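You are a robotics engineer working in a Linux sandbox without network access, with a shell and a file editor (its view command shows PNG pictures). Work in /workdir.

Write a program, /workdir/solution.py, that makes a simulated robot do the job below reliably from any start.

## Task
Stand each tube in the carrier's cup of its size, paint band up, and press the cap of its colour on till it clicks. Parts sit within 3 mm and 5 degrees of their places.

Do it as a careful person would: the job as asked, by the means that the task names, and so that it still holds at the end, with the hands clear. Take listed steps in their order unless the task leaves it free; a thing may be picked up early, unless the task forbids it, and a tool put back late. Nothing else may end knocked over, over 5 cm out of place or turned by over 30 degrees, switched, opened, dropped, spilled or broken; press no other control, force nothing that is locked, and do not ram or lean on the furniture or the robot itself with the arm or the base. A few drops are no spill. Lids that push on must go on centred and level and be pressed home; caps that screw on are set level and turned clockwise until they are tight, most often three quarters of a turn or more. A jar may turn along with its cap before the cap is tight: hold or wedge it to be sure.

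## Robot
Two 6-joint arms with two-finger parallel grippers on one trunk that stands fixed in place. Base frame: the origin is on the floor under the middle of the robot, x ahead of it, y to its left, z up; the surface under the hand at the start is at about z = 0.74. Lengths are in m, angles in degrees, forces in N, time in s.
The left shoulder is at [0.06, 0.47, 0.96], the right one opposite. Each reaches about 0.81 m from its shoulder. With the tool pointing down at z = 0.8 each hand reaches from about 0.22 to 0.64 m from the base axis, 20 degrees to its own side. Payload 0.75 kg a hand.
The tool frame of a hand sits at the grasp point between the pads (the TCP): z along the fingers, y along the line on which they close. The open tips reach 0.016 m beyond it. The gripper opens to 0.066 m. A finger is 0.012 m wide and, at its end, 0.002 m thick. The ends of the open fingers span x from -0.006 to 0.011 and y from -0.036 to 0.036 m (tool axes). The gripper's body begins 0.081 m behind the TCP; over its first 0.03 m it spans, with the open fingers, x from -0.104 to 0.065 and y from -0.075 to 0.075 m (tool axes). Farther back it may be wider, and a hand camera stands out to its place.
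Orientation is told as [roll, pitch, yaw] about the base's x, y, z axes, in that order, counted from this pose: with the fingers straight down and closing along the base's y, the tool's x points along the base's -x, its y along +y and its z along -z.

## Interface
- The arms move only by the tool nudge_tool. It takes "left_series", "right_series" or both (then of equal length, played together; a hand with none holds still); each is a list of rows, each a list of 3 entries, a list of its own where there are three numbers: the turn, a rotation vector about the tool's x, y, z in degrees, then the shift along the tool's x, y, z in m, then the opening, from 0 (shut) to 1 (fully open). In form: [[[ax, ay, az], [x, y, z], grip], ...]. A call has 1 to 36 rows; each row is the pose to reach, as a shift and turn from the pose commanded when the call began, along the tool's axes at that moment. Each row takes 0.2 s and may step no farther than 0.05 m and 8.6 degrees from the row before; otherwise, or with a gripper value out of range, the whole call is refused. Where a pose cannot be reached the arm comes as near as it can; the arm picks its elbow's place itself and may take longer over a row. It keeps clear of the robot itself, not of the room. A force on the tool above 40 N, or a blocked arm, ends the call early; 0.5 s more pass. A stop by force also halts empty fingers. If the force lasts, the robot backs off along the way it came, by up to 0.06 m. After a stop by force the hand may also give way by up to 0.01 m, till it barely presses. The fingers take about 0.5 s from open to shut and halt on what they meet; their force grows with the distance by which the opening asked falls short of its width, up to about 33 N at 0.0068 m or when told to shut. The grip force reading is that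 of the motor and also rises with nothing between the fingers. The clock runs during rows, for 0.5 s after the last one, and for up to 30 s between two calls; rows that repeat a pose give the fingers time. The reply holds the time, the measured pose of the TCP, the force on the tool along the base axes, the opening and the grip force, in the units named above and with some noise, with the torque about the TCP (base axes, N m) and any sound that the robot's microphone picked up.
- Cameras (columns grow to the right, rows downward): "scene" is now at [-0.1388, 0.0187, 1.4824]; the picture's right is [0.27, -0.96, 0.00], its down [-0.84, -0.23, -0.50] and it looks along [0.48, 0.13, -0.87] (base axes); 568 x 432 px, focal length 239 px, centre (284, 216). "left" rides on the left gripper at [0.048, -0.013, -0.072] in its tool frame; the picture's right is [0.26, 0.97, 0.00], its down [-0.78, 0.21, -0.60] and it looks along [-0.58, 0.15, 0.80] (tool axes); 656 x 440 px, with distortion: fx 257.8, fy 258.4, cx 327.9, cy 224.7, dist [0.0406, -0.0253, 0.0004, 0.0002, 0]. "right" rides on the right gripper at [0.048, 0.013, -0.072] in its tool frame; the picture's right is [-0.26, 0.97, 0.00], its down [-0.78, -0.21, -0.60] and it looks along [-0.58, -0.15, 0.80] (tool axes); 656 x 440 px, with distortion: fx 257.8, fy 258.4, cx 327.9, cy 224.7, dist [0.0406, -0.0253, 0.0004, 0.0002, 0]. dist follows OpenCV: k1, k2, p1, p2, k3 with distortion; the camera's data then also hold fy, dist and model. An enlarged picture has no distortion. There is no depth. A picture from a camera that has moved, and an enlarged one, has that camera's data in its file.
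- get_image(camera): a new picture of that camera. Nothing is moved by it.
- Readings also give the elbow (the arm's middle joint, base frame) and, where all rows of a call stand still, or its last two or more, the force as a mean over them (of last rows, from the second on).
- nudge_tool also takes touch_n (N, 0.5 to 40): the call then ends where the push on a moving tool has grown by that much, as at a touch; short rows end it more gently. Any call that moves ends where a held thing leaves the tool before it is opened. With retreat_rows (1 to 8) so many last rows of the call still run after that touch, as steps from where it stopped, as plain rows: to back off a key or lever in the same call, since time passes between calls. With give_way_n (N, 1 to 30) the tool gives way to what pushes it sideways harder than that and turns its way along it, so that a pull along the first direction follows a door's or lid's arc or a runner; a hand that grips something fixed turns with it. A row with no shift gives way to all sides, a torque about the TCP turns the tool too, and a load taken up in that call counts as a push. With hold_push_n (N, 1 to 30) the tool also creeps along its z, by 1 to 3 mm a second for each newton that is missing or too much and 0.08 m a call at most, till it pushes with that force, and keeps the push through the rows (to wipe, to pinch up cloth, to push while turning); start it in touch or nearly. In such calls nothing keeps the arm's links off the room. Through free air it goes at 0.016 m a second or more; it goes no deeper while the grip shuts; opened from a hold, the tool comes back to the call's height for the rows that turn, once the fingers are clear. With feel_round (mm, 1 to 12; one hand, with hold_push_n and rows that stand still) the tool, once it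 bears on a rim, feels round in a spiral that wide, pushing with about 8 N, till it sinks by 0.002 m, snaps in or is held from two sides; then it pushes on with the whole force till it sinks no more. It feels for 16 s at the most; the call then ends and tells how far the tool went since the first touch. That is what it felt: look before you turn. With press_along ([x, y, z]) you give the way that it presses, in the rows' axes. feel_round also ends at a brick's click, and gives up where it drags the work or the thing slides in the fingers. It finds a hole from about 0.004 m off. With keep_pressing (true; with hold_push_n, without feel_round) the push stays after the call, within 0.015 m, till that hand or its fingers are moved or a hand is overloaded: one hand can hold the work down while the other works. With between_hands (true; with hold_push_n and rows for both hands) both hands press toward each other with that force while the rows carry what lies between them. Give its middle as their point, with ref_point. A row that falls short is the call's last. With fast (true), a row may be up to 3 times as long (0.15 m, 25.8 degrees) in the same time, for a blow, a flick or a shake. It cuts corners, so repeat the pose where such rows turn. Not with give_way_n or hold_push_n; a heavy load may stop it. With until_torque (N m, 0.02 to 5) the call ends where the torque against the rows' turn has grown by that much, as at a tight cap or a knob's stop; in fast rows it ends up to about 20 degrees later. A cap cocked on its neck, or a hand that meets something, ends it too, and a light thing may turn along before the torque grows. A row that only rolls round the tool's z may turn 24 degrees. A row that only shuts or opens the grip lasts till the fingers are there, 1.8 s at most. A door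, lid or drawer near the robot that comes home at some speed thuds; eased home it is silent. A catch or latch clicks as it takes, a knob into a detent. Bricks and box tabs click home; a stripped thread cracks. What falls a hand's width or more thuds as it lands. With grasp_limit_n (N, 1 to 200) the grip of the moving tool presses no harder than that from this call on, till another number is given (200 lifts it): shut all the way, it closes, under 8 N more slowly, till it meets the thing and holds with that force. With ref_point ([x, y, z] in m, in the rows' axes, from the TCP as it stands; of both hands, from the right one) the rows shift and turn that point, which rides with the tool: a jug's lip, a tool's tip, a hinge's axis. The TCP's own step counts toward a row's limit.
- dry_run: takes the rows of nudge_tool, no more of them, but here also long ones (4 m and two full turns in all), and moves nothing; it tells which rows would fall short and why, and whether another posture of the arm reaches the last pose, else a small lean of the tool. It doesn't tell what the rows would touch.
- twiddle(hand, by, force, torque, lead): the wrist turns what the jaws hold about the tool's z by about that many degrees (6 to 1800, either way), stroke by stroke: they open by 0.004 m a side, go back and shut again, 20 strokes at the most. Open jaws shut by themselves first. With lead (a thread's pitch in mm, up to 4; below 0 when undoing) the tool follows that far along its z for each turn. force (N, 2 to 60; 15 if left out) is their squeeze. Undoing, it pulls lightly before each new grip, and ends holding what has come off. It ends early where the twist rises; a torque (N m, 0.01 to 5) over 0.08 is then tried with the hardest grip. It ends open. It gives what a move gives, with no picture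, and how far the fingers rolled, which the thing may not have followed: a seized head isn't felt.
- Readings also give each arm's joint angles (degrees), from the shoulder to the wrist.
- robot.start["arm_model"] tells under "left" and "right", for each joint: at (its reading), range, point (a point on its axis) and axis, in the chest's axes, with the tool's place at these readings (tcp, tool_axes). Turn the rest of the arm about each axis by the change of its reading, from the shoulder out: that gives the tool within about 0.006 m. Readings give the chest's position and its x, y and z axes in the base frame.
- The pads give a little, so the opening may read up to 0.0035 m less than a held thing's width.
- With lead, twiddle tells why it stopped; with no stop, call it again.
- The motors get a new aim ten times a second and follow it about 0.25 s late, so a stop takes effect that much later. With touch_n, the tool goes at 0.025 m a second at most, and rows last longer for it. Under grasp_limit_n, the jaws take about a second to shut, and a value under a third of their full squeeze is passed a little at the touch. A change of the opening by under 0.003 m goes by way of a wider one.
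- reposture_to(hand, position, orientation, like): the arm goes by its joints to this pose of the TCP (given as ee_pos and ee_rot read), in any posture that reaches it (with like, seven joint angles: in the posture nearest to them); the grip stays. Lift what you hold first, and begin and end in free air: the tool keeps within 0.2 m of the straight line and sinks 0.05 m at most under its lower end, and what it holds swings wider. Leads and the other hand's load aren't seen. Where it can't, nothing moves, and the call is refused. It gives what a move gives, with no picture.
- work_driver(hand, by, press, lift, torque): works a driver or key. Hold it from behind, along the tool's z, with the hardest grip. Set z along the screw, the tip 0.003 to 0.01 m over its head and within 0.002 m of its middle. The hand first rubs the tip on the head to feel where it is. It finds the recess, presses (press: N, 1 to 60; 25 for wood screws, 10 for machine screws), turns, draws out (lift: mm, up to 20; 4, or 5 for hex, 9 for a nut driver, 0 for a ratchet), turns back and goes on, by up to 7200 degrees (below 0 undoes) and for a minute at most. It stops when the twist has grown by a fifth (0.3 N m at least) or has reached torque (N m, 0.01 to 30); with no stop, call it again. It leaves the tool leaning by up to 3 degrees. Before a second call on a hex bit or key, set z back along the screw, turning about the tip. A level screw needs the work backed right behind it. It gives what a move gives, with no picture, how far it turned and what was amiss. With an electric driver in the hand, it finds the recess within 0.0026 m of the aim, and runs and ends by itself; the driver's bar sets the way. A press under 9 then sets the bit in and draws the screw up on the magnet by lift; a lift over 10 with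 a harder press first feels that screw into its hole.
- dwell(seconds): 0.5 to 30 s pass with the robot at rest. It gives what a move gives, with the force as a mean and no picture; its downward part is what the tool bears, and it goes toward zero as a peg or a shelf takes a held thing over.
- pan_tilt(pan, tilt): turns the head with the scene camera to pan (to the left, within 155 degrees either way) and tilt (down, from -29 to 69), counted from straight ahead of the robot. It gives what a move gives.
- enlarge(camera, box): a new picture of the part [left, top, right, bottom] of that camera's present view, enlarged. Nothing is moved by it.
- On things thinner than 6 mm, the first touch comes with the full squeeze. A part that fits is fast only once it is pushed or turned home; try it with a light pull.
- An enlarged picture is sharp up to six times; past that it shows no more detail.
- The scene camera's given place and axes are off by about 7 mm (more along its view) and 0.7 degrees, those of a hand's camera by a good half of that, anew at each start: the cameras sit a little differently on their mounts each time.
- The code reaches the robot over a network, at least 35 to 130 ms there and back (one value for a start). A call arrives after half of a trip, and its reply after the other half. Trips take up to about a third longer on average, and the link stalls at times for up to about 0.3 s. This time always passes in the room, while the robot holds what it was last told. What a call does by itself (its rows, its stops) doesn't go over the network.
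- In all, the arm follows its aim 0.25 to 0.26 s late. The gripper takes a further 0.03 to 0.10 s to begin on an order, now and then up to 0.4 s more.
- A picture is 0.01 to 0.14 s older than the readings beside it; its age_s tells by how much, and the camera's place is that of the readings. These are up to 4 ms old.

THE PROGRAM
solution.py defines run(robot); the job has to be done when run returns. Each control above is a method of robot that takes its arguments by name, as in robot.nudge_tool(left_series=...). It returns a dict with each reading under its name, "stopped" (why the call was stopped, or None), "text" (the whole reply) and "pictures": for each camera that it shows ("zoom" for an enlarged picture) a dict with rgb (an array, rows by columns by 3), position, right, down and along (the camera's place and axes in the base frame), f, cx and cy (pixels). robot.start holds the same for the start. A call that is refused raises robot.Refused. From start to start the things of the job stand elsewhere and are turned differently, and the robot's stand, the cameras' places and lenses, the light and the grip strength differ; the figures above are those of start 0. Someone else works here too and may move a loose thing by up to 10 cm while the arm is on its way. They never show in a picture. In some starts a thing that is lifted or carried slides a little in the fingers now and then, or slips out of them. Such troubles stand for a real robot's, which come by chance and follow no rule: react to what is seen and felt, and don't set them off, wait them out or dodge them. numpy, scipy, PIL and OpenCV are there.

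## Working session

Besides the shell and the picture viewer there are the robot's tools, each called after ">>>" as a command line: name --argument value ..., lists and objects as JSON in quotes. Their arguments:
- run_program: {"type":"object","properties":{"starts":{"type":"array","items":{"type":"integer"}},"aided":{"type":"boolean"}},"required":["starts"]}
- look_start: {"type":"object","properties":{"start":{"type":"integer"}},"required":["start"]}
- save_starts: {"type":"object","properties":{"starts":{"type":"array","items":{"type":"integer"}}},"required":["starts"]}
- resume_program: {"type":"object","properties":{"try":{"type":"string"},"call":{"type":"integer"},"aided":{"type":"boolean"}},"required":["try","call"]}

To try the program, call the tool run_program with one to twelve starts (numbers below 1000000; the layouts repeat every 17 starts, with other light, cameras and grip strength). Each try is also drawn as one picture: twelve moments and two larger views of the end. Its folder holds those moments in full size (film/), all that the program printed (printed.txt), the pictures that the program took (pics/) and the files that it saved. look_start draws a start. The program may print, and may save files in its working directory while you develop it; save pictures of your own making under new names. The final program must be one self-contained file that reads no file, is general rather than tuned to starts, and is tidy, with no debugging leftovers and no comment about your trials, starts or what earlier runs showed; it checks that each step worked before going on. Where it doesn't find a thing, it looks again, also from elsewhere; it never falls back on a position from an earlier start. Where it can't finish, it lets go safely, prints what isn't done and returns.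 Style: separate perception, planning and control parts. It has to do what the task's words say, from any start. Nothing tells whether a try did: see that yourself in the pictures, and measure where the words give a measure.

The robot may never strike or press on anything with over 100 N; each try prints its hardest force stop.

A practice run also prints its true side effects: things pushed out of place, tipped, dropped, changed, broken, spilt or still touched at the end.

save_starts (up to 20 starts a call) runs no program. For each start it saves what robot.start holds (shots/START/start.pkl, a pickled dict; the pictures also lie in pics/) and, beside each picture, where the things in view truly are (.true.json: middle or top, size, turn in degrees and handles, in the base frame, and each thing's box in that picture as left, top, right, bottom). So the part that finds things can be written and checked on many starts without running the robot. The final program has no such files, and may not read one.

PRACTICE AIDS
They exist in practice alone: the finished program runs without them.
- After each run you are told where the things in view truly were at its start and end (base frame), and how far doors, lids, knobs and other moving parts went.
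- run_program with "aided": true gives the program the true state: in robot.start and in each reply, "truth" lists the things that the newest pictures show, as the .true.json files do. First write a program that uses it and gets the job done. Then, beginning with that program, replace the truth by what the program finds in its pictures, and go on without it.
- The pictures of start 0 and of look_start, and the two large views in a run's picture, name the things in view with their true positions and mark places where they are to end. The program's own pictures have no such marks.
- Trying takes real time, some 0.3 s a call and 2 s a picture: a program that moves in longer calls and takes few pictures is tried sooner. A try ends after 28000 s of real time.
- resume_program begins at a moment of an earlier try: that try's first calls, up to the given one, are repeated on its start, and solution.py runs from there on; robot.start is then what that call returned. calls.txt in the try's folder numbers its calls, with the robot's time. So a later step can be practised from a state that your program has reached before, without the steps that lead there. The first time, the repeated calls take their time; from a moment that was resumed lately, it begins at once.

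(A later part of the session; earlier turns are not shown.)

```bash
cd /workdir/dev; cat src/a_base.py src/b_belief.py
```

```text
"""Stand four banded tubes in the carrier's cups and press their caps on.

Perception keeps one estimate of the parts, the cameras and the arms' own
errors, and corrects it by fitting the parts' outlines to the pictures.
Planning picks hands, grips, postures and paths on that estimate.  Control
moves the soft arms in small, corrected steps.  The job ties them together,
checks every step and starts afresh from a new look when one fails.

Lengths are in metres and angles in radians; poses are 4 x 4 matrices.
"""
import functools
import itertools
from collections import Counter, namedtuple

import cv2
import numpy as np
from scipy.spatial.transform import Rotation

SIDES = ("left", "right")
OTHER = {"left": "right", "right": "left"}
TABLE = 0.74
FULL_OPENING = 0.066
DEG = np.pi / 180
UP = np.array([0.0, 0.0, 1.0])
FINGERS_DOWN = np.diag([-1.0, 1.0, -1.0])


class Setback(Exception):
    """A step did not work out; the job looks again and plans anew."""


# --------------------------------------------------------------------------
# Geometry
# --------------------------------------------------------------------------

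def length(vectors):
    return np.sqrt(np.sum(np.square(vectors), axis=-1))


def unit(vectors):
    return vectors / np.maximum(length(vectors), 1e-12)[..., None]


def rotation(*vector):
    return cv2.Rodrigues(np.array(vector, float))[0]


def pose_of(position=(0, 0, 0), axes=None):
    pose = np.eye(4)
    pose[:3, 3] = position
    if axes is not None:
        pose[:3, :3] = axes
    return pose


def inverse(pose):
    return pose_of(-pose[:3, 3] @ pose[:3, :3], pose[:3, :3].T)


def carry(pose, points):
    return np.asarray(points) @ pose[:3, :3].T + pose[:3, 3]


def shifted(pose, shift):
    return pose_of(pose[:3, 3] + shift, pose[:3, :3])


def spun(pose, angle):
    """The pose turned about its own z."""
    return pose @ pose_of(axes=rotation(0, 0, angle))


def from_twist(twist):
    return pose_of(twist[:3], rotation(*twist[3:]))


def to_twist(pose):
    turn = Rotation.from_matrix(pose[:3, :3]).as_rotvec()
    return np.r_[pose[:3, 3], turn]


def adjoint(pose):
    """Takes a twist from the pose's frame to its parent's."""
    matrix = np.zeros((6, 6))
    matrix[:3, :3] = matrix[3:, 3:] = pose[:3, :3]
    matrix[:3, 3:] = np.cross(pose[:3, 3], pose[:3, :3].T).T
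    return matrix


def righted(pose, axis=UP):
    """The pose turned the shortest way until its z lies along the axis."""
    normal = np.cross(pose[:3, 2], axis)
    angle = np.arctan2(length(normal), pose[:3, 2] @ axis)
    about = unit(normal) if length(normal) > 1e-9 else pose[:3, 0]
    return pose_of(pose[:3, 3], rotation(*about * angle) @ pose[:3, :3])


def turned_like(pose, like):
    """The pose turned about its z to match another as nearly as it can."""
    return righted(pose_of(pose[:3, 3], like[:3, :3]), pose[:3, 2])


def lean_of(pose):
    return np.arccos(np.clip(pose[2, 2], -1, 1))


def overturned(pose):
    return pose @ np.diag([-1.0, 1.0, -1.0, 1.0])


def lying(position, heading):
    """A pose whose z lies level along the heading and whose x points down."""
    return pose_of(position, rotation(0, 0, heading) @ rotation(0, np.pi / 2, 0))


def tool_axes(heading, lean):
    """The fingers lean from straight down toward the heading."""
    return rotation(0, 0, heading) @ rotation(0, -lean, 0) @ FINGERS_DOWN


def rod(start, end, start_radius, end_radius):
    """A chain of balls, as rows of x, y, z and radius."""
    start, end = np.r_[start, start_radius], np.r_[end, end_radius]
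    count = length((end - start)[:3]) / ((start_radius + end_radius) / 2)
    return np.linspace(start, end, int(count) + 2)


def carry_balls(pose, balls):
    return np.c_[carry(pose, balls[:, :3]), balls[:, 3]]


def ball_gap(balls, others):
    apart = length(balls[:, None, :3] - others[None, :, :3])
    return np.min(apart - balls[:, 3:] - others[:, 3])


def balls_hide(balls, eye, points, beyond=False):
    """Which sight lines run into a ball (also behind the point, if asked)."""
    centres = balls[:, :3] - eye
    outside = length(centres) > balls[:, 3] + 0.01
    centres, radii = centres[outside], balls[outside, 3]
    along = unit(points - eye) @ centres.T
    limit = np.inf if beyond else length(points - eye)[:, None]
    miss = np.sum(centres ** 2, axis=1) - along ** 2
    return np.any((miss < radii ** 2) & (along > 0) & (along < limit), axis=1)


class Cylinders:
    """Solid cylinders, given as rows of centre, axis, half length, radius."""

    def __init__(self, rows):
        rows = np.reshape(rows, (-1, 8))
        self.centres, self.axes = rows[:, :3], rows[:, 3:6]
        self.halves, self.radii = rows[:, 6], rows[:, 7]

    def gap(self, balls):
        offsets = balls[:, None, :3] - self.centres
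        along = np.sum(offsets * self.axes, axis=-1)
        across = np.sqrt(np.abs(np.sum(offsets ** 2, axis=-1) - along ** 2))
        outside = np.hypot(np.maximum(np.abs(along) - self.halves, 0),
                           np.maximum(across - self.radii, 0))
        return np.min(outside - balls[:, 3:], initial=1.0)

    def hide(self, eye, points, grow, beyond=False):
        """Which sight lines run into a cylinder grown by so much."""
        rays, start = points - eye, eye - self.centres
        ray_z = rays @ self.axes.T + 1e-12
        start_z = np.sum(start * self.axes, axis=1)
        a = np.sum(rays ** 2, axis=1)[:, None] - ray_z ** 2 + 1e-12
        b = rays @ start.T - ray_z * start_z
        c = np.sum(start ** 2, axis=1) - start_z ** 2 - (self.radii + grow) ** 2
        root = np.sqrt(np.maximum(b * b - a * c, 0))
        ends = [(sign * (self.halves + grow) - start_z) / ray_z for sign in (1, -1)]
        enter = np.maximum(np.maximum((-b - root) / a, np.minimum(*ends)), 0)
        leave = np.minimum((-b + root) / a, np.maximum(*ends))
        return np.any(enter < (leave if beyond else np.minimum(leave, 1)), axis=1)


# --------------------------------------------------------------------------
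# Models of the parts and of the arms
# --------------------------------------------------------------------------

# How the logarithm of red, green and blue rises on entering a surface.  Bare
# steel mirrors its surroundings, so that any change counts as its edge.
TINTS = {
    "yellow": (0.5, 0.5, -1.0),
    "red": (1.0, -0.75, -0.25),
    "blue": (-0.75, -0.25, 1.0),
    "green": (-1.0, 1.0, 0.0),
    "black": (-0.33, -0.33, -0.33),
    "grey": (-1.0, 0.0, 1.0),
    "steel": (0.0, 0.0, 0.0),
}
TUBE_RADII = {"yellow": 0.010, "red": 0.0125, "blue": 0.015, "green": 0.0175}
EDGE_STEP = 0.002


def edge_rows(points, tangents, outwards, tint):
    """An outline is rows of a point, its tangent, the way out and the tint."""
    return np.hstack(np.broadcast_arrays(points, tangents, outwards, TINTS[tint]))


def straight_edge(start, end, outward, tint, step=EDGE_STEP):
    start, end = np.array(start), np.array(end)
    count = max(int(length(end - start) / step), 1)
    points = start + np.outer((np.arange(count) + 0.5) / count, end - start)
    return edge_rows(points, unit(end - start), outward, tint)


def round_edge(height, radius, middle, half_angle, tint, outward=None):
    count = max(int(2 * half_angle * radius / EDGE_STEP), 3)
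    angles = middle + np.linspace(-half_angle, half_angle, count + 2)[1:-1]
    radial = np.c_[np.cos(angles), np.sin(angles), np.zeros(count)]
    return edge_rows(radius * radial + height * UP, np.cross(UP, radial),
                     radial if outward is None else outward, tint)


def facing(eye, radius):
    """Middle and half angle of the side of a cylinder that the eye sees."""
    ratio = min(radius / max(length(eye[:2]), 1e-9), 0.99)
    return np.arctan2(eye[1], eye[0]), np.arccos(ratio)


def flanks(eye, radius, low, high, tint):
    middle, half_angle = facing(eye, radius)
    edges = []
    for angle in (middle - half_angle, middle + half_angle):
        radial = np.array([np.cos(angle), np.sin(angle), 0])
        edges.append(straight_edge(radius * radial + low * UP,
                                   radius * radial + high * UP, radial, tint))
    return edges


def end_edge(eye, radius, height, way, tint):
    """The outline at the end of a cylinder that faces up (way 1) or down."""
    middle, half_angle = facing(eye, radius)
    if (eye[2] - height) * way > 0:
        return round_edge(height, radius, middle + np.pi, np.pi - half_angle, tint)
    return round_edge(height, radius, middle, half_angle, tint, way * UP)


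def silhouette(eye, radius, low, high, tint):
    return flanks(eye, radius, low, high, tint) + [
        end_edge(eye, radius, low, -1, tint), end_edge(eye, radius, high, 1, tint)]


class RoundPart:
    """A tube or a cap; its frame is at its middle, with z toward its top.

    It belongs on its mate, at the pose of its seat there, and goes into or
    over the mate's mouth by its depth.
    """

    def home(self, layout):
        return layout[self.mate] @ self.seat

    def cylinders(self, pose):
        return [np.r_[pose[:3, 3], pose[:3, 2], self.half, self.radius]]

    def balls(self):
        end = max(self.half - self.radius / 2, 0) * UP
        return rod(-end, end, 1.1 * self.radius, 1.1 * self.radius)


class Tube(RoundPart):
    half = 0.065
    band = (0.0195, 0.037)
    depth = 0.037
    wall = 0.0021

    def __init__(self, colour, carrier):
        self.name, self.colour, self.mate = colour + " tube", colour, carrier
        self.radius = TUBE_RADII[colour]
        self.mass = 12 * self.radius
        self.seat = pose_of((carrier.cups[colour], 0, carrier.floor + self.half))
        self.height_in_rack = 0.012 + np.sqrt(2) * self.radius

    def outline(self, eye):
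        low, high = self.band
        middle, half_angle = facing(eye, self.radius)
        edges = flanks(eye, self.radius, -self.half, low, "steel")
        edges += flanks(eye, self.radius, low, high, self.colour)
        edges += flanks(eye, self.radius, high, self.half, "steel")
        for way, height in ((-1, low), (1, high)):
            edges.append(round_edge(height, self.radius, middle, half_angle,
                                    self.colour, way * UP))
            edges.append(end_edge(eye, self.radius, way * self.half, way, "steel"))
            if way * eye[2] - self.half > 0.3 * length(eye[:2]):
                edges.append(round_edge(way * self.half, self.radius - self.wall, 0, np.pi, "black"))
        return np.vstack(edges)


class Cap(RoundPart):
    half = 0.0103
    depth = 0.0175
    bevel = 0.0005
    mass = 0.01

    def __init__(self, tube):
        self.name, self.colour, self.mate = tube.colour + " cap", tube.colour, tube
        self.radius = tube.radius + 0.003
        self.seat = pose_of((tube.half - self.depth + self.half) * UP)

    def outline(self, eye):
        end = self.half - self.bevel
        return np.vstack(silhouette(eye, self.radius, -end, end, self.colour))


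class Carrier:
    """Its frame lies on the table under the row of cups, x along the row."""

    name = "carrier"
    cups = {"yellow": -0.1055, "red": -0.040, "blue": 0.0303, "green": 0.1057}
    wall, floor, rim = 0.0063, 0.008, 0.045
    corners = np.array([[-0.1445, -0.0468, 0.0075], [0.1445, -0.0468, 0.0075],
                        [0.1445, 0.0351, 0.0075], [-0.1445, 0.0351, 0.0075]])

    def cylinders(self, pose):
        half = (self.rim - self.floor) / 2
        return [np.r_[carry(pose, (x, 0, self.floor + half)), pose[:3, 2], half,
                      TUBE_RADII[colour] + self.wall] for colour, x in self.cups.items()]

    def outline(self, eye):
        edges = []
        for colour, x in self.cups.items():
            cup = np.vstack(silhouette(eye - (x, 0, 0), TUBE_RADII[colour] + self.wall,
                                       self.floor, self.rim, "black"))
            cup[:, 0] += x
            edges.append(cup)
        for start, end in zip(self.corners, np.roll(self.corners, -1, axis=0)):
            outward = np.cross(unit(end - start), UP)
            drop = start[2] * UP * (outward @ (eye - start) > 0)
            edges.append(straight_edge(start - drop, end - drop, outward, "grey", 0.006))
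        return np.vstack(edges)


PAD_X = 0.0025
FINGER = np.vstack(
    [rod((PAD_X + spread * 0.002, 0.002, 0.013), (0.005 + spread * 0.019, 0.012, -0.05),
         0.003, 0.011) for spread in (-1, 0, 1)]
    + [rod((x, 0.012, -0.06), (x, 0.012, -0.07), 0.013, 0.013) for x in (-0.008, 0.014)])
PALM = np.vstack([
    rod((0, -0.062, -0.093), (0, 0.062, -0.093), 0.022, 0.022),
    rod((0, 0, -0.115), (0, 0, -0.2), 0.03, 0.036),
    rod((-0.03, 0, -0.116), (-0.06, 0, -0.116), 0.018, 0.018),
    rod((-0.07, 0, -0.113), (-0.088, 0, -0.106), 0.026, 0.026)])


class Chain:
    """Kinematics and shape of one arm, from the robot's own model of it."""

    def __init__(self, side, start):
        model = start["arm_model"][side]
        points = np.array(model["point"])
        self.sign = 1 if side == "left" else -1
        self.shoulder = points[1] + start["chest position"]
        upper = points[3] - points[1]
        self.upper, self.fore = length(upper), length(points[5] - points[3])
        self.hand = length(model["tcp"] - points[5])
        self.crank = np.arccos(upper[2] / self.upper) - model["at"][1] * DEG
        self.low, self.high = np.delete(model["range"], 2, axis=0).T * DEG
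        tool = read_pose(start, side)
        self.camera = inverse(tool) @ picture_pose(start["pictures"][side])
        housing = self.camera[:3, 3] - 0.013 * self.camera[:3, 2]
        stalk = rod(housing, housing * (0.5, 1, 1), 0.013, 0.008)
        self.body = np.vstack([PALM, stalk])

    def links(self, q):
        """The tool's pose, and each joint's axis and a point on it."""
        base = rotation(0, 0, -self.sign * q[0])
        rise = q[1] + self.crank
        elbow = self.shoulder + self.upper * base @ (np.sin(rise), 0, np.cos(rise))
        fore = base @ rotation(0, q[1] + q[2], 0)
        wrist = elbow + self.fore * fore[:, 2]
        hand = fore @ rotation(0, 0, -self.sign * q[3]) @ rotation(0, q[4], 0)
        tool = pose_of(wrist + self.hand * hand[:, 2],
                       hand @ rotation(0, 0, -self.sign * q[5]))
        axes = np.array([-self.sign * UP, base[:, 1], base[:, 1], -self.sign * fore[:, 2],
                         hand[:, 1], -self.sign * hand[:, 2]])
        return tool, axes, np.array([self.shoulder] * 2 + [elbow] + [wrist] * 3)

    def pose(self, q):
        return self.links(q)[0]

    def jacobian(self, q):
        """Twists about the base's origin, one column for each joint."""
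        _, axes, points = self.links(q)
        return np.hstack([np.cross(points, axes), axes]).T

    def torques(self, q, load):
        """The pull of gravity on each joint, in N m."""
        tool, axes, points = self.links(q)
        shoulder, elbow, wrist, tip = points[1], points[2], points[3], tool[:3, 3]
        weights = ((2, 0.8, (shoulder + 2 * elbow) / 3), (3, 0.75, (elbow + wrist) / 2),
                   (6, 0.75, (wrist + tip) / 2), (6, load, tip))
        torques = np.zeros(6)
        for joints, mass, centre in weights:
            levers = np.sum(np.cross(UP, centre - points) * axes, axis=1)
            torques[:joints] += 9.81 * mass * levers[:joints]
        return torques

    def postures(self, pose):
        """The joint angles that give the pose, whatever the joints' ranges."""
        wrist = pose[:3, 3] - self.hand * pose[:3, 2] - self.shoulder
        reach = length(wrist)
        if not 0.1 < reach < self.upper + self.fore:
            return []
        upper, fore = self.upper, self.fore
        swing = np.arctan2(wrist[1], wrist[0])
        lift = (np.arccos(wrist[2] / reach) - self.crank
                - np.arccos((upper ** 2 + reach ** 2 - fore ** 2) / (2 * upper * reach)))
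        bend = self.crank + np.arccos((reach ** 2 - upper ** 2 - fore ** 2) / (2 * upper * fore))
        rest = (rotation(0, 0, swing) @ rotation(0, lift + bend, 0)).T @ pose[:3, :3]
        return [np.array([-self.sign * swing, lift, bend,
                          -self.sign * np.arctan2(way * rest[1, 2], way * rest[0, 2]),
                          way * np.arccos(np.clip(rest[2, 2], -1, 1)),
                          -self.sign * np.arctan2(way * rest[2, 1], -way * rest[2, 0])])
                for way in (1, -1)]

    def margin(self, q):
        return min(np.min(q - self.low), np.min(self.high - q))

    def balls(self, q, opening):
        """The fingers, and the rest of the hand and the arm, as balls."""
        tool, _, points = self.links(q)
        shoulder, elbow, wrist = points[1:4]
        finger = FINGER + (0, opening / 2, 0, 0)
        fingers = carry_balls(tool, np.vstack([finger, finger * (1, -1, 1, 1)]))
        forearm = unit(elbow - wrist)
        return fingers, np.vstack([
            carry_balls(tool, self.body),
            rod(wrist + 0.03 * forearm, wrist + 0.09 * forearm, 0.042, 0.05),
            rod(wrist + 0.13 * forearm, elbow, 0.033, 0.04),
            rod(elbow, shoulder, 0.05, 0.06)])


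def read_pose(reply, side):
    turn = Rotation.from_euler("xyz", reply[side + "_ee_rot"], degrees=True)
    return pose_of(reply[side + "_ee_pos"], turn.as_matrix() @ FINGERS_DOWN)


def picture_pose(picture):
    axes = np.array([picture["right"], picture["down"], picture["along"]]).T
    return pose_of(picture["position"], Rotation.from_matrix(axes).as_matrix())


# --------------------------------------------------------------------------
# Perception: the estimate
# --------------------------------------------------------------------------

def spreads(x, y, z, about_x, about_y, about_z):
    """A covariance of a pose from its spreads in millimetres and degrees."""
    return np.diag(np.r_[np.array([x, y, z]) / 1000,
                         np.array([about_x, about_y, about_z]) * DEG] ** 2)


def in_frame(covariance, axes):
    """A covariance along the parent's axes, told along a child's axes."""
    change = adjoint(pose_of(axes=axes.T))
    return change @ covariance @ change.T


Sighting = namedtuple("Sighting", "pose weights residual seen share surprise")


class Belief:
    """A Kalman filter over the parts, the cameras' mounts and the arms.

    Parts and cameras hang in a tree, on the table (None), on a hand or on
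    another part.  A joint differs from its reading by a fixed offset, by a
    flex under gravity and by a slack that changes as the arm moves.
    """

    OFFSET = np.array([0.8, 0.6, 0.6, 2.3, 1.6, 2.6]) * DEG
    FLEX = np.array([0.0, 0.1, 0.15, 0.5, 0.5, 0.0]) * DEG
    SLACK = np.array([0.06, 0.08, 0.08, 0.2, 0.2, 0.2]) * DEG
    SLACK_TRAVEL = 40 * DEG
    FIT_ERROR = spreads(0.1, 0.1, 0.1, 0.1, 0.1, 0.1)
    SCALE_ERROR = 0.004

    def __init__(self, chains, parts):
        self.chains = chains
        self.joints = {side: np.zeros(6) for side in SIDES}
        self.openings = {side: FULL_OPENING for side in SIDES}
        self.errors = {side: np.zeros((3, 6)) for side in SIDES}
        self.parent, self.local, self.block, self.mounts = {}, {}, {}, {}
        self.parts, self.fixtures = parts, []
        cameras = [("camera", name) for name in SIDES + ("scene",)]
        size = 0
        for node in list(SIDES) + cameras + parts:
            self.block[node] = slice(size, size + (18 if node in SIDES else 6))
            size = self.block[node].stop
        self.covariance = np.zeros((size, size))
        for side in SIDES:
            self.restart(side, np.diag(np.r_[self.OFFSET, self.FLEX, self.SLACK] ** 2))
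            self.put(("camera", side), side, np.eye(4), spreads(3.5, 3.5, 8, 0.4, 0.4, 0.4))
        self.put(("camera", "scene"), None, np.eye(4), spreads(6, 6, 14, 0.7, 0.7, 0.7))
        self.first_covariance = self.covariance.copy()

    def restart(self, node, covariance):
        block = self.block[node]
        self.covariance[block, :] = self.covariance[:, block] = 0
        self.covariance[block, block] = covariance

    def put(self, node, parent, local, covariance):
        self.parent[node], self.local[node] = parent, local
        self.restart(node, covariance)

    def hang(self, part, parent, pose, covariance):
        """Hang a part on a parent; the covariance is along the parent's axes."""
        local = inverse(self.pose(parent)) @ pose
        self.put(part, parent, local, in_frame(covariance, local[:3, :3]))

    def doubt(self, part, covariance):
        """Widen a part's covariance, along its parent's axes."""
        block = self.block[part]
        self.covariance[block, block] += in_frame(covariance, self.local[part][:3, :3])

    def loosen(self):
        """After a surprise, trust a little less what has been learnt of arms and cameras."""
        self.covariance += 0.05 * self.first_covariance

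    def forget(self, part):
        self.parent.pop(part, None)

    def knows(self, part):
        return part in self.parent and (
            self.parent[part] not in self.parts or self.knows(self.parent[part]))

    def held_by(self, side):
        return next((part for part in self.parts if self.parent.get(part) == side), None)

    def take_reading(self, side, q, opening):
        keep = np.exp(-length(q - self.joints[side]) / self.SLACK_TRAVEL)
        slack = slice(self.block[side].stop - 6, self.block[side].stop)
        self.errors[side][2] *= keep
        self.covariance[slack, :] *= keep
        self.covariance[:, slack] *= keep
        self.covariance[slack, slack] += np.diag((1 - keep ** 2) * self.SLACK ** 2)
        self.joints[side], self.openings[side] = q, opening

    def take_mount(self, camera, told):
        """Follow the place that a camera's latest picture tells for it."""
        node = ("camera", camera)
        if camera in SIDES:
            told = inverse(self.chains[camera].pose(self.joints[camera])) @ told
        before = self.mounts.get(camera, np.eye(4))
        self.local[node] = told @ inverse(before) @ self.local[node]
        self.mounts[camera] = told

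    def torques(self, side, q):
        held = self.held_by(side)
        return self.chains[side].torques(q, held.mass if held else 0)

    def joint_error(self, side, q):
        offset, flex, slack = self.errors[side]
        return offset + flex * self.torques(side, q) + slack

    def true_joints(self, side):
        return self.joints[side] + self.joint_error(side, self.joints[side])

    def pose(self, node):
        if node is None:
            return np.eye(4)
        if node in SIDES:
            return self.chains[node].pose(self.true_joints(node))
        return self.pose(self.parent[node]) @ self.local[node]

    def jacobian(self, node):
        """How the state moves a node, as a twist about the base's origin."""
        if node is None or node in SIDES:
            jacobian = np.zeros((6, len(self.covariance)))
            if node:
                joints = self.chains[node].jacobian(self.true_joints(node))
                flex = joints * self.torques(node, self.joints[node])
                jacobian[:, self.block[node]] = np.hstack([joints, flex, joints])
            return jacobian
        jacobian = self.jacobian(self.parent[node])
        jacobian[:, self.block[node]] = adjoint(self.pose(node))
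        return jacobian

    def relative(self, part, viewer):
        """A part's pose in a viewer's frame, and its Jacobian in its own."""
        pose = self.pose(part)
        jacobian = adjoint(inverse(pose)) @ (self.jacobian(part) - self.jacobian(viewer))
        return inverse(self.pose(viewer)) @ pose, jacobian

    def expect(self, part, viewer):
        pose, jacobian = self.relative(part, viewer)
        return pose, jacobian @ self.covariance @ jacobian.T

    def fuse(self, part, viewer, sighting):
        weights, total = sighting.weights, np.zeros(len(self.covariance))
        depth = weights[:, :3] @ inverse(sighting.pose)[:3, 3] * self.SCALE_ERROR
        noise = np.eye(6) + weights @ self.FIT_ERROR @ weights.T + np.outer(depth, depth)
        for _ in range(3):
            pose, jacobian = self.relative(part, viewer)
            rows = weights @ jacobian
            miss = sighting.residual - weights @ to_twist(inverse(sighting.pose) @ pose)
            spread = rows @ self.covariance
            gain = np.linalg.solve(spread @ rows.T + noise, spread).T
            step = gain @ (miss + rows @ total) - total
            total += step
            for side in SIDES:
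                self.errors[side] += step[self.block[side]].reshape(3, 6)
            for node in self.parent:
                self.local[node] = self.local[node] @ from_twist(step[self.block[node]])
        covariance = self.covariance - gain @ spread
        self.covariance = (covariance + covariance.T) / 2

    def layout(self):
        """The pose of every part whose place is known."""
        return {part: self.pose(part) for part in self.parts if self.knows(part)}

    def arm_balls(self, side):
        return np.vstack(self.chains[side].balls(self.true_joints(side), self.openings[side]))


def solids(layout, extra=()):
    rows = [row for part, pose in layout.items() for row in part.cylinders(pose)]
    return Cylinders(rows + list(extra))
```

```bash
cd /workdir/dev; cat src/c_vision.py src/d_eyes.py
```

```text
# --------------------------------------------------------------------------
# Perception: fitting outlines to a picture
# --------------------------------------------------------------------------

def log_colour(rgb):
    return np.log(np.maximum(rgb, 0) + 20)


def tint_rise(change, tints):
    """How strongly a change of log colour looks like entering each tint."""
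    steel = ~np.any(tints, axis=-1)
    return np.where(steel, length(change), np.sum(change * tints, axis=-1))


class View:
    """A picture with its lens; points are given in the camera's frame."""

    def __init__(self, camera, picture):
        self.node = ("camera", camera)
        self.rgb = np.asarray(picture["rgb"], np.float32)
        self.size = np.array(self.rgb.shape[1::-1])
        self.focal = np.array([picture["f"], picture.get("fy", picture["f"])])
        self.centre = np.array([picture["cx"], picture["cy"]]) - 0.5
        self.lens = picture.get("dist", np.zeros(5))
        self.smooth = cv2.GaussianBlur(self.rgb, (0, 0), 0.6)
        self.slope_maps = {}

    def project(self, points):
        x, y = (points[..., i] / np.maximum(points[..., 2], 1e-3) for i in (0, 1))
        k1, k2, p1, p2, k3 = self.lens
        r2 = np.minimum(x * x + y * y, 2.6)
        gain = 1 + r2 * (k1 + r2 * (k2 + r2 * k3))
        bent = np.stack([x * gain + 2 * p1 * x * y + p2 * (r2 + 2 * x * x),
                         y * gain + p1 * (r2 + 2 * y * y) + 2 * p2 * x * y], axis=-1)
        return bent * self.focal + self.centre

    def shows(self, points, border=3):
        pixels = self.project(points)
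        inside = np.all((pixels > border) & (pixels < self.size - 1 - border), axis=-1)
        return inside & (points[..., 2] > 0.01)

    def sample(self, pixels):
        return cv2.remap(self.smooth, pixels.astype(np.float32), None, cv2.INTER_CUBIC,
                         borderMode=cv2.BORDER_REPLICATE)

    def slopes(self, pixels, blur):
        """The step of log colour along the rows and the columns."""
        if blur not in self.slope_maps:
            soft = cv2.GaussianBlur(log_colour(self.rgb), (0, 0), blur)
            maps = 2.5 * blur * np.stack(np.gradient(soft, axis=(1, 0)), axis=2)
            maps[[0, -1]] = maps[:, [0, -1]] = 0
            self.slope_maps[blur] = maps
        index = np.clip(np.rint(pixels).astype(int), 0, self.size - 1)
        return self.slope_maps[blur][index[..., 1], index[..., 0]]


class Trace:
    """The part of an outline that a view shows, in pixels."""

    def __init__(self, view, part, pose, hidden):
        whole = part.outline(inverse(pose)[:3, 3])
        outline = whole[view.shows(carry(pose, whole[:, :3]))]
        outline = outline[~hidden(pose, outline)]
        points, tangents, outwards, self.tints = np.split(outline, 4, axis=1)
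        self.pixels = view.project(carry(pose, points))
        self.count, self.seen = len(points), len(points) / len(whole)
        gradient = np.stack([(view.project(carry(pose, points + step)) - self.pixels) / 1e-5
                             for step in 1e-5 * np.eye(3)], axis=-1)
        along = unit(np.einsum("nij,nj->ni", gradient, tangents))
        normals = along[:, ::-1] * (1, -1)
        ways = np.einsum("ni,nij,nj->n", normals, gradient, outwards)
        self.normals = normals * np.sign(ways)[:, None]
        self.motion = np.concatenate([gradient, np.cross(points[:, None], gradient)], axis=-1)
        self.scale = view.focal[0] / length(carry(pose, points))


class OutlineFit:
    """Finds a part near where it is expected in a view."""

    LEAST_POINTS = 15
    DOUBTLESS_SHARE = 0.8
    TRIALS = 1200

    def __init__(self, view, part, hidden):
        self.view, self.part, self.hidden = view, part, hidden

    def trace(self, pose):
        return Trace(self.view, self.part, pose, self.hidden)

    def fit(self, pose, covariance):
        """The best match as a sighting, or None if too little is in view."""
        values, vectors = np.linalg.eigh(covariance)
        root = vectors * np.sqrt(np.maximum(values, 0))
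        trace = self.trace(pose)
        if trace.count < self.LEAST_POINTS:
            return None
        best = self.refine(pose, root, self.search(trace, root))
        if best is None or best.share < self.DOUBTLESS_SHARE:
            sightings = filter(None, [best, self.refine(pose, root, np.zeros(6))])
            best = max(sightings, key=lambda sighting: sighting.share, default=None)
        return best

    def refine(self, pose, root, steps):
        """Draw the outline onto the edges, from so many spreads off the pose."""
        for reach in (4.0, 2.5, 1.5):
            fitted = pose @ from_twist(root @ steps)
            trace = self.trace(fitted)
            if trace.count < self.LEAST_POINTS:
                return None
            reach *= max(1.0, np.median(trace.scale) / 4000)
            rows, offsets, near = self.match(trace, root, steps, reach)
            steps = steps + np.linalg.solve(root.T @ rows.T @ rows @ root + np.eye(6),
                                            root.T @ rows.T @ offsets - steps)
        basis, weights = np.linalg.qr(rows)
        return Sighting(fitted, weights, basis.T @ offsets, trace.seen, np.mean(near), length(steps))

    def search(self, trace, root):
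        """Try many poses from the covariance, on ever sharper edge maps."""
        some = np.unique(np.linspace(0, trace.count - 1, 90).astype(int))
        modes = trace.motion[some] @ root
        _, sizes, axes = np.linalg.svd(modes.reshape(-1, 6), full_matrices=False)
        sizes = sizes / np.sqrt(len(some)) + 1e-9
        random = np.random.default_rng(0)
        best, stride = np.zeros((1, 6)), 1.4 * sizes[0]
        while stride > 1.2:
            jumps = random.normal(size=(self.TRIALS, 6)) * np.minimum(1.4, stride / sizes)
            trials = np.vstack([best, np.resize(best, jumps.shape) + jumps @ axes])
            pixels = trace.pixels[some] + np.einsum("nij,kj->kni", modes, trials)
            blur = 2 ** int(np.clip(np.log2(stride / 3), 0, 3))
            slopes = self.view.slopes(pixels, blur)
            change = -np.einsum("knic,ni->knc", slopes, trace.normals[some])
            scores = np.mean(np.tanh(tint_rise(change, trace.tints[some]) / 0.4), axis=1)
            scores -= 0.004 * np.sum(trials ** 2, axis=1)
            best, stride = trials[np.argsort(-scores)[:20]], stride / 2.2
        return best[0]

    def find_edges(self, trace, reach):
        """For each point, how far out along its normal the likeliest edge lies.

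        Against a background of the part's own tint, any change counts.
        """
        places = np.arange(-np.ceil(reach) - 2.5, np.ceil(reach) + 2.6, 0.5)
        across = trace.pixels[:, None] + places[:, None] * trace.normals[:, None]
        along = (trace.normals[:, ::-1] * (1, -1))[:, None]
        profile = np.mean([self.view.sample(across + k * along) for k in (-1, 0, 1)], axis=0)
        steep = length(profile[:, 5:-3] - profile[:, 3:-5])
        logs, tints = log_colour(profile), trace.tints[:, None]
        inside, outside = logs[:, 1:-9], logs[:, 9:-1]
        alike = (np.sum(outside * tints, axis=-1) > 0.6) & (np.sum(inside * tints, axis=-1) > 0.2)
        rise = tint_rise(inside - outside, tints * ~alike[..., None])
        before, here, after = steep[:, :-2], steep[:, 1:-1], steep[:, 2:]
        places = places[5:-5] + 0.25 * (before - after) / np.minimum(before - 2 * here + after, -1e-6)
        worth = np.tanh(rise / 0.4) * np.exp(-0.5 * (places / reach) ** 2)
        worth *= (here >= before) & (here > after) & (rise > 0.12) & (here > 3)
        index = np.arange(trace.count), np.argmax(worth, axis=1)
        return np.where(worth[index] > 0, places[index], 0), worth[index] > 0

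    def match(self, trace, root, steps, reach):
        """Weighted equations for the twist that takes the trace onto the edges.

        Stray edges count less, and an even swelling of the outline, which blur
        can cause, is partly put down to the picture.
        """
        offsets, found = self.find_edges(trace, reach)
        rows = np.einsum("ni,nij->nj", trace.normals, trace.motion)
        noise = np.hypot(0.45, 0.00015 * trace.scale)
        design = np.c_[rows @ root, np.full(trace.count, 0.3)]
        misses = offsets
        for _ in range(4):
            weights = found / noise / (1 + (misses / np.maximum(noise, reach / 3)) ** 2)
            weighted = design * weights[:, None]
            change = np.linalg.solve(weighted.T @ weighted + np.eye(7),
                                     weighted.T @ (offsets * weights) - np.r_[steps, 0])
            misses = offsets - design @ change
        weights = weights * 0.6
        swell = 0.3 * weights
        damping = (1 - 1 / np.sqrt(1 + swell @ swell)) / max(swell @ swell, 1e-9)
        equations = np.c_[rows, offsets] * weights[:, None]
        equations -= damping * np.outer(swell, swell @ equations)
        return equations[:, :6], equations[:, 6], found & (np.abs(misses) < 1.7 * noise)


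# --------------------------------------------------------------------------
# Perception: looking at the parts and searching for them
# --------------------------------------------------------------------------

FOUND, MISSING, HIDDEN = "found", "missing", "hidden"
WORK_AREA = np.array([[0.12, -0.62], [0.85, 0.62]])
Guess = namedtuple("Guess", "parent pose covariance")


def box_around(centre, size):
    return centre + size * np.array(list(itertools.product((-1, 1), repeat=3)))


class Eyes:
    """Takes pictures and corrects the belief with what they show."""

    GOOD_SHARE, SURE_SHARE = 0.55, 0.7
    WELL_SEEN = 0.3
    MOST_SURPRISE = 4.5
    MOST_ZOOM = 6
    LEEWAY = {"carrier": spreads(10, 10, 0, 0, 0, 4), "held": spreads(8, 1, 8, 1, 10, 1),
              "seated": spreads(1.5, 1.5, 3, 2, 2, 0), "loose": spreads(10, 10, 4, 1, 1, 6)}

    def __init__(self, rig, belief):
        self.rig, self.belief, self.missed = rig, belief, set()
        self.whole = {name: self.admit(name, picture)
                      for name, picture in rig.robot.start["pictures"].items()}

    def admit(self, camera, picture):
        self.belief.take_mount(camera, picture_pose(picture))
        return View(camera, picture)

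    def take(self, camera, focus=None):
        """A view of the camera, enlarged around the focus points if any."""
        self.rig.come_to_rest()
        if focus is None:
            return self.admit(camera, self.rig.picture(camera))
        whole = self.whole[camera]
        pixels = whole.project(carry(inverse(self.belief.pose(whole.node)), focus))
        low, high = (np.clip(ends, 0, whole.size) for ends in (pixels.min(0), pixels.max(0)))
        size = whole.size * np.clip(np.max((high - low) / whole.size), 1 / self.MOST_ZOOM, 1)
        corner = np.clip((low + high - size) / 2, 0, whole.size - size)
        box = [int(round(value)) for value in np.r_[corner, corner + size]]
        return self.admit(camera, self.rig.picture(camera, box))

    def hider(self, view, part):
        """A test of which points of the part's outline can't be made out."""
        belief = self.belief
        camera = belief.pose(view.node)
        eye = camera[:3, 3]
        arms = {side: belief.arm_balls(side) for side in SIDES}
        for side, balls in arms.items():
            well_placed = belief.held_by(side) and view.node[1] != side
            balls[:, 3] += (0.002 if well_placed else 0.02) * length(balls[:, :3] - eye)
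        balls = np.vstack(list(arms.values()))
        others = solids({other: pose for other, pose in belief.layout().items()
                         if other is not part})

        def hidden(pose, outline):
            pose = camera @ pose
            points = carry(pose, outline[:, :3])
            itself = Cylinders(part.cylinders(pose))
            mask = (balls_hide(balls, eye, points) | others.hide(eye, points, 0.0004)
                    | itself.hide(eye, points, -0.0004))
            if isinstance(part, Carrier):
                black = np.all(outline[:, 9:] == TINTS["black"], axis=1)
                beside = carry(pose, outline[:, :3] + 0.002 * outline[:, 6:9])
                mask |= black & (itself.hide(eye, beside, 0, beyond=True)
                                 | balls_hide(balls, eye, beside, beyond=True))
            return mask

        return hidden

    def sight(self, view, part, leeway=None):
        pose, covariance = self.belief.expect(part, view.node)
        if leeway is not None:
            covariance = covariance + in_frame(leeway, self.belief.local[part][:3, :3])
        return OutlineFit(view, part, self.hider(view, part)).fit(pose, covariance)

    def convincing(self, sighting):
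        """The farther a match lies from what was expected, the better it has to be."""
        return (sighting is not None and sighting.surprise < self.MOST_SURPRISE
                and sighting.share > self.GOOD_SHARE + 0.06 * sighting.surprise)

    def leeway(self, part):
        parent = self.belief.parent[part]
        return self.LEEWAY["carrier" if isinstance(part, Carrier) else "loose" if parent is None
                           else "held" if parent in SIDES else "seated"]

    def find(self, view, part):
        """Look for a part where it should be, then a little way around.

        Whether a held part has slid is left to the camera of the hand that holds it.
        """
        sighting = self.sight(view, part)
        if sighting is None:
            return HIDDEN
        if not self.convincing(sighting):
            holder = self.belief.parent[part]
            if sighting.seen < self.WELL_SEEN or holder in SIDES and view.node[1] != holder:
                return HIDDEN
            sighting = self.sight(view, part, self.leeway(part))
            if not (self.convincing(sighting) and sighting.share > self.SURE_SHARE
                    and sighting.seen > self.WELL_SEEN):
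                return MISSING
            self.belief.doubt(part, self.leeway(part))
            if holder not in SIDES:
                self.belief.loosen()
        self.belief.fuse(part, view.node, sighting)
        self.missed.discard(part)
        return FOUND

    def look(self, camera, parts, focus=None):
        view = self.take(camera, focus)
        return {part: self.find(view, part) for part in parts if self.belief.knows(part)}

    def observe(self, camera, parts, helpers=(), focus=None):
        """Look with a camera and, enlarged, with helping ones; every part must show."""
        results = [self.look(camera, parts)] + [self.look(name, parts, focus) for name in helpers]
        for part in parts:
            if not any(result[part] == FOUND for result in results):
                self.missed.add(part)
                raise Setback("the %s isn't seen where it was" % part.name)


class Survey:
    """Finds the parts anywhere on the table, with a camera that stands still."""

    HEADINGS = np.arange(0, 360, 30) * DEG

    def __init__(self, eyes, camera):
        self.eyes, self.belief, self.camera = eyes, eyes.belief, camera
        self.close_ups = []

    @property
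    def viewpoint(self):
        return self.belief.pose(("camera", self.camera))

    def overviews(self):
        """A hand's whole picture, or the scene camera's of each half of the table."""
        if self.camera in SIDES:
            return [self.eyes.take(self.camera)]
        return [self.eyes.take(self.camera, np.array([(x, y, TABLE) for x in WORK_AREA[:, 0]
                                                      for y in (0, edge)]))
                for edge in WORK_AREA[:, 1]]

    @staticmethod
    def grid(step):
        xs, ys = (np.arange(low, high, step) for low, high in WORK_AREA.T)
        return np.stack(np.meshgrid(xs, ys, indexing="ij"), axis=-1)

    def seen_from_above(self, step, height):
        """A map of the log colour at a height, with that of the table taken off."""
        places = self.grid(step)
        points = np.concatenate([places, np.full(places.shape[:-1] + (1,), height)], axis=-1)
        points = carry(inverse(self.viewpoint), points)
        colours = np.full(points.shape, np.nan)
        for view in self.overviews:
            shown = view.shows(points)
            colours[shown] = log_colour(view.sample(view.project(points)))[shown]
        rows, columns = np.array(colours.shape[:2]) // 5
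        table = np.nanmedian(colours[rows:-rows, columns:-columns], axis=(0, 1))
        return np.nan_to_num(colours - table)

    def close_up(self, centre, size):
        for view in self.close_ups:
            if view.shows(carry(inverse(self.viewpoint), box_around(centre, size))).all():
                return view
        view = self.eyes.take(self.camera, box_around(centre, size + (0.01, 0.05, 0)))
        self.close_ups.append(view)
        return view

    def view_of(self, part, pose):
        if self.camera in SIDES:
            return self.overviews[0]
        if isinstance(part, Carrier):
            return self.close_up(pose[:3, 3], np.abs(pose[:3, 0]) * 0.12 + (0.06, 0.06, 0.04))
        return self.close_up(pose[:3, 3], np.abs(pose[:3, 2]) * part.half + (0.04, 0.04, 0.02))

    def patches(self, part, height, step=0.002):
        """The middles of small patches of a part's colour that no other part accounts for."""
        change = self.seen_from_above(step, height)
        rises = np.stack([change @ TINTS[name] for name in TUBE_RADII])
        own = change @ TINTS[part.colour]
        mask = (own > 0.45) & (own >= rises.max(axis=0) - 1e-6)
        _, _, stats, middles = cv2.connectedComponentsWithStats(mask.astype(np.uint8))
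        sizes = stats[:, 2:4].max(axis=1) * step
        areas = stats[:, 4] * step ** 2
        spots = [np.r_[WORK_AREA[0] + middles[i, ::-1] * step, height]
                 for i in np.argsort(-areas) if areas[i] > 4e-5 and sizes[i] < 0.085]
        others = solids({other: pose for other, pose in self.belief.layout().items()
                         if getattr(other, "colour", None) == part.colour})
        eye = self.viewpoint[:3, 3]
        return [spot for spot in spots[:5] if not others.hide(eye, spot[None], 0.002, True)[0]]

    def carrier_guesses(self, carrier, step=0.004):
        """Poses at which four black spots in a row stand on a light plate."""
        grid = self.grid(step)
        dark = self.seen_from_above(step, TABLE + 0.027)
        dark = cv2.blur(np.clip(dark @ TINTS["black"] / 0.9, 0, 1), (5, 5))
        light = self.seen_from_above(step, TABLE + carrier.floor)
        light = (light @ TINTS["grey"] > 0.2) & (light @ TINTS["black"] < 0.3)
        light = cv2.blur(light.astype(float), (3, 3))
        cups = np.array([(x, 0) for x in carrier.cups.values()])
        plate = np.array([(x, y) for x in np.linspace(-0.135, 0.135, 7) for y in (-0.038, 0.029)])

        def mean_at(image, middles, points):
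            index = np.rint((middles[:, None] + points - WORK_AREA[0]) / step).astype(int)
            index = np.clip(index, 0, np.array(image.shape) - 1)
            return image[index[..., 0], index[..., 1]].mean(axis=1)

        spots = grid[(dark > 0.6) & (cv2.blur(light, (21, 21)) > 0.1)]
        guesses = []
        for heading in np.arange(0, 360, 4) * DEG if len(spots) else ():
            axes = rotation(0, 0, heading)
            turn = axes[:2, :2].T
            middles = spots - cups[2] @ turn
            scores = 2 * mean_at(dark, middles, cups @ turn) + mean_at(light, middles, plate @ turn)
            guesses.append((scores.max(), np.r_[middles[scores.argmax()], TABLE], axes))
        guesses.sort(key=lambda guess: -guess[0])
        yield [Guess(None, pose_of(middle, axes), spreads(6, 6, 0.3, 0.1, 0.1, 3))
               for _, middle, axes in guesses[:8]]

    def seated_guesses(self, part):
        if not self.belief.knows(part.mate) or lean_of(self.belief.pose(part.mate)) > 10 * DEG:
            return []
        return [Guess(part.mate, part.home(self.belief.layout()), Eyes.LEEWAY["seated"])]

    def cap_guesses(self, cap):
        """On its tube or on the table; failing that, on its side or on something low."""
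        yield self.seated_guesses(cap) + [
            Guess(None, pose_of(spot), spreads(6, 6, 0.3, 0.3, 0.3, 0))
            for spot in self.patches(cap, TABLE + cap.half)]
        yield [Guess(None, lying(spot, heading), spreads(6, 6, 2, 1, 1, 10))
               for spot in self.patches(cap, TABLE + cap.radius) for heading in self.HEADINGS[:6]
               ] + [Guess(None, pose_of(spot), spreads(6, 6, 5, 8, 8, 0))
                    for spot in self.patches(cap, TABLE + cap.half + Carrier.floor)]

    def tube_guesses(self, tube):
        """In its cup, in the rack or on the table; failing that, leaning or on end."""
        band = pose_of(-np.mean(tube.band) * UP)
        rails = Cylinders(self.belief.fixtures)
        spots = [spot for spot in self.patches(tube, TABLE + tube.height_in_rack)
                 if not self.belief.fixtures or rails.gap(np.r_[spot, 0][None]) < 0.02]
        spots = spots or self.patches(tube, TABLE + tube.radius)
        yield self.seated_guesses(tube) + [
            Guess(None, lying(spot, heading) @ band, spreads(9, 9, 4, 0.7, 0.7, 10))
            for spot in spots for heading in self.HEADINGS]
        yield [Guess(None, lying(spot, heading) @ band, spreads(10, 10, 10, 8, 8, 10))
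               for spot in self.patches(tube, TABLE + tube.radius + 0.015)
               for heading in self.HEADINGS
               ] + [Guess(None, pose_of(spot) @ band, spreads(8, 8, 4, 4, 4, 0))
                    for spot in self.patches(tube, TABLE + 0.097)]

    def confirm(self, part):
        """Whether a part is seen about where it was, or is merely hidden there."""
        if not self.belief.knows(part):
            return False
        result = self.eyes.find(self.view_of(part, self.belief.pose(part)), part)
        return result != MISSING and part not in self.eyes.missed

    def try_guess(self, part, guess):
        view = self.view_of(part, guess.pose)
        self.belief.hang(part, *guess)
        sighting = self.eyes.sight(view, part)
        self.belief.forget(part)
        return sighting.share if sighting else 0, guess, view, sighting

    def search(self, part):
        """Try the guesses for a part, the likely ones first, and keep the best fit."""
        self.belief.forget(part)
        rounds = {Carrier: self.carrier_guesses, Cap: self.cap_guesses, Tube: self.tube_guesses}
        for guesses in filter(None, rounds[type(part)](part)):
            share, guess, view, sighting = max((self.try_guess(part, guess) for guess in guesses),
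                                               key=lambda result: result[0])
            if share > Eyes.SURE_SHARE:
                self.belief.hang(part, *guess)
                self.belief.fuse(part, view.node, sighting)
                self.eyes.missed.discard(part)
                return True
        return False
```

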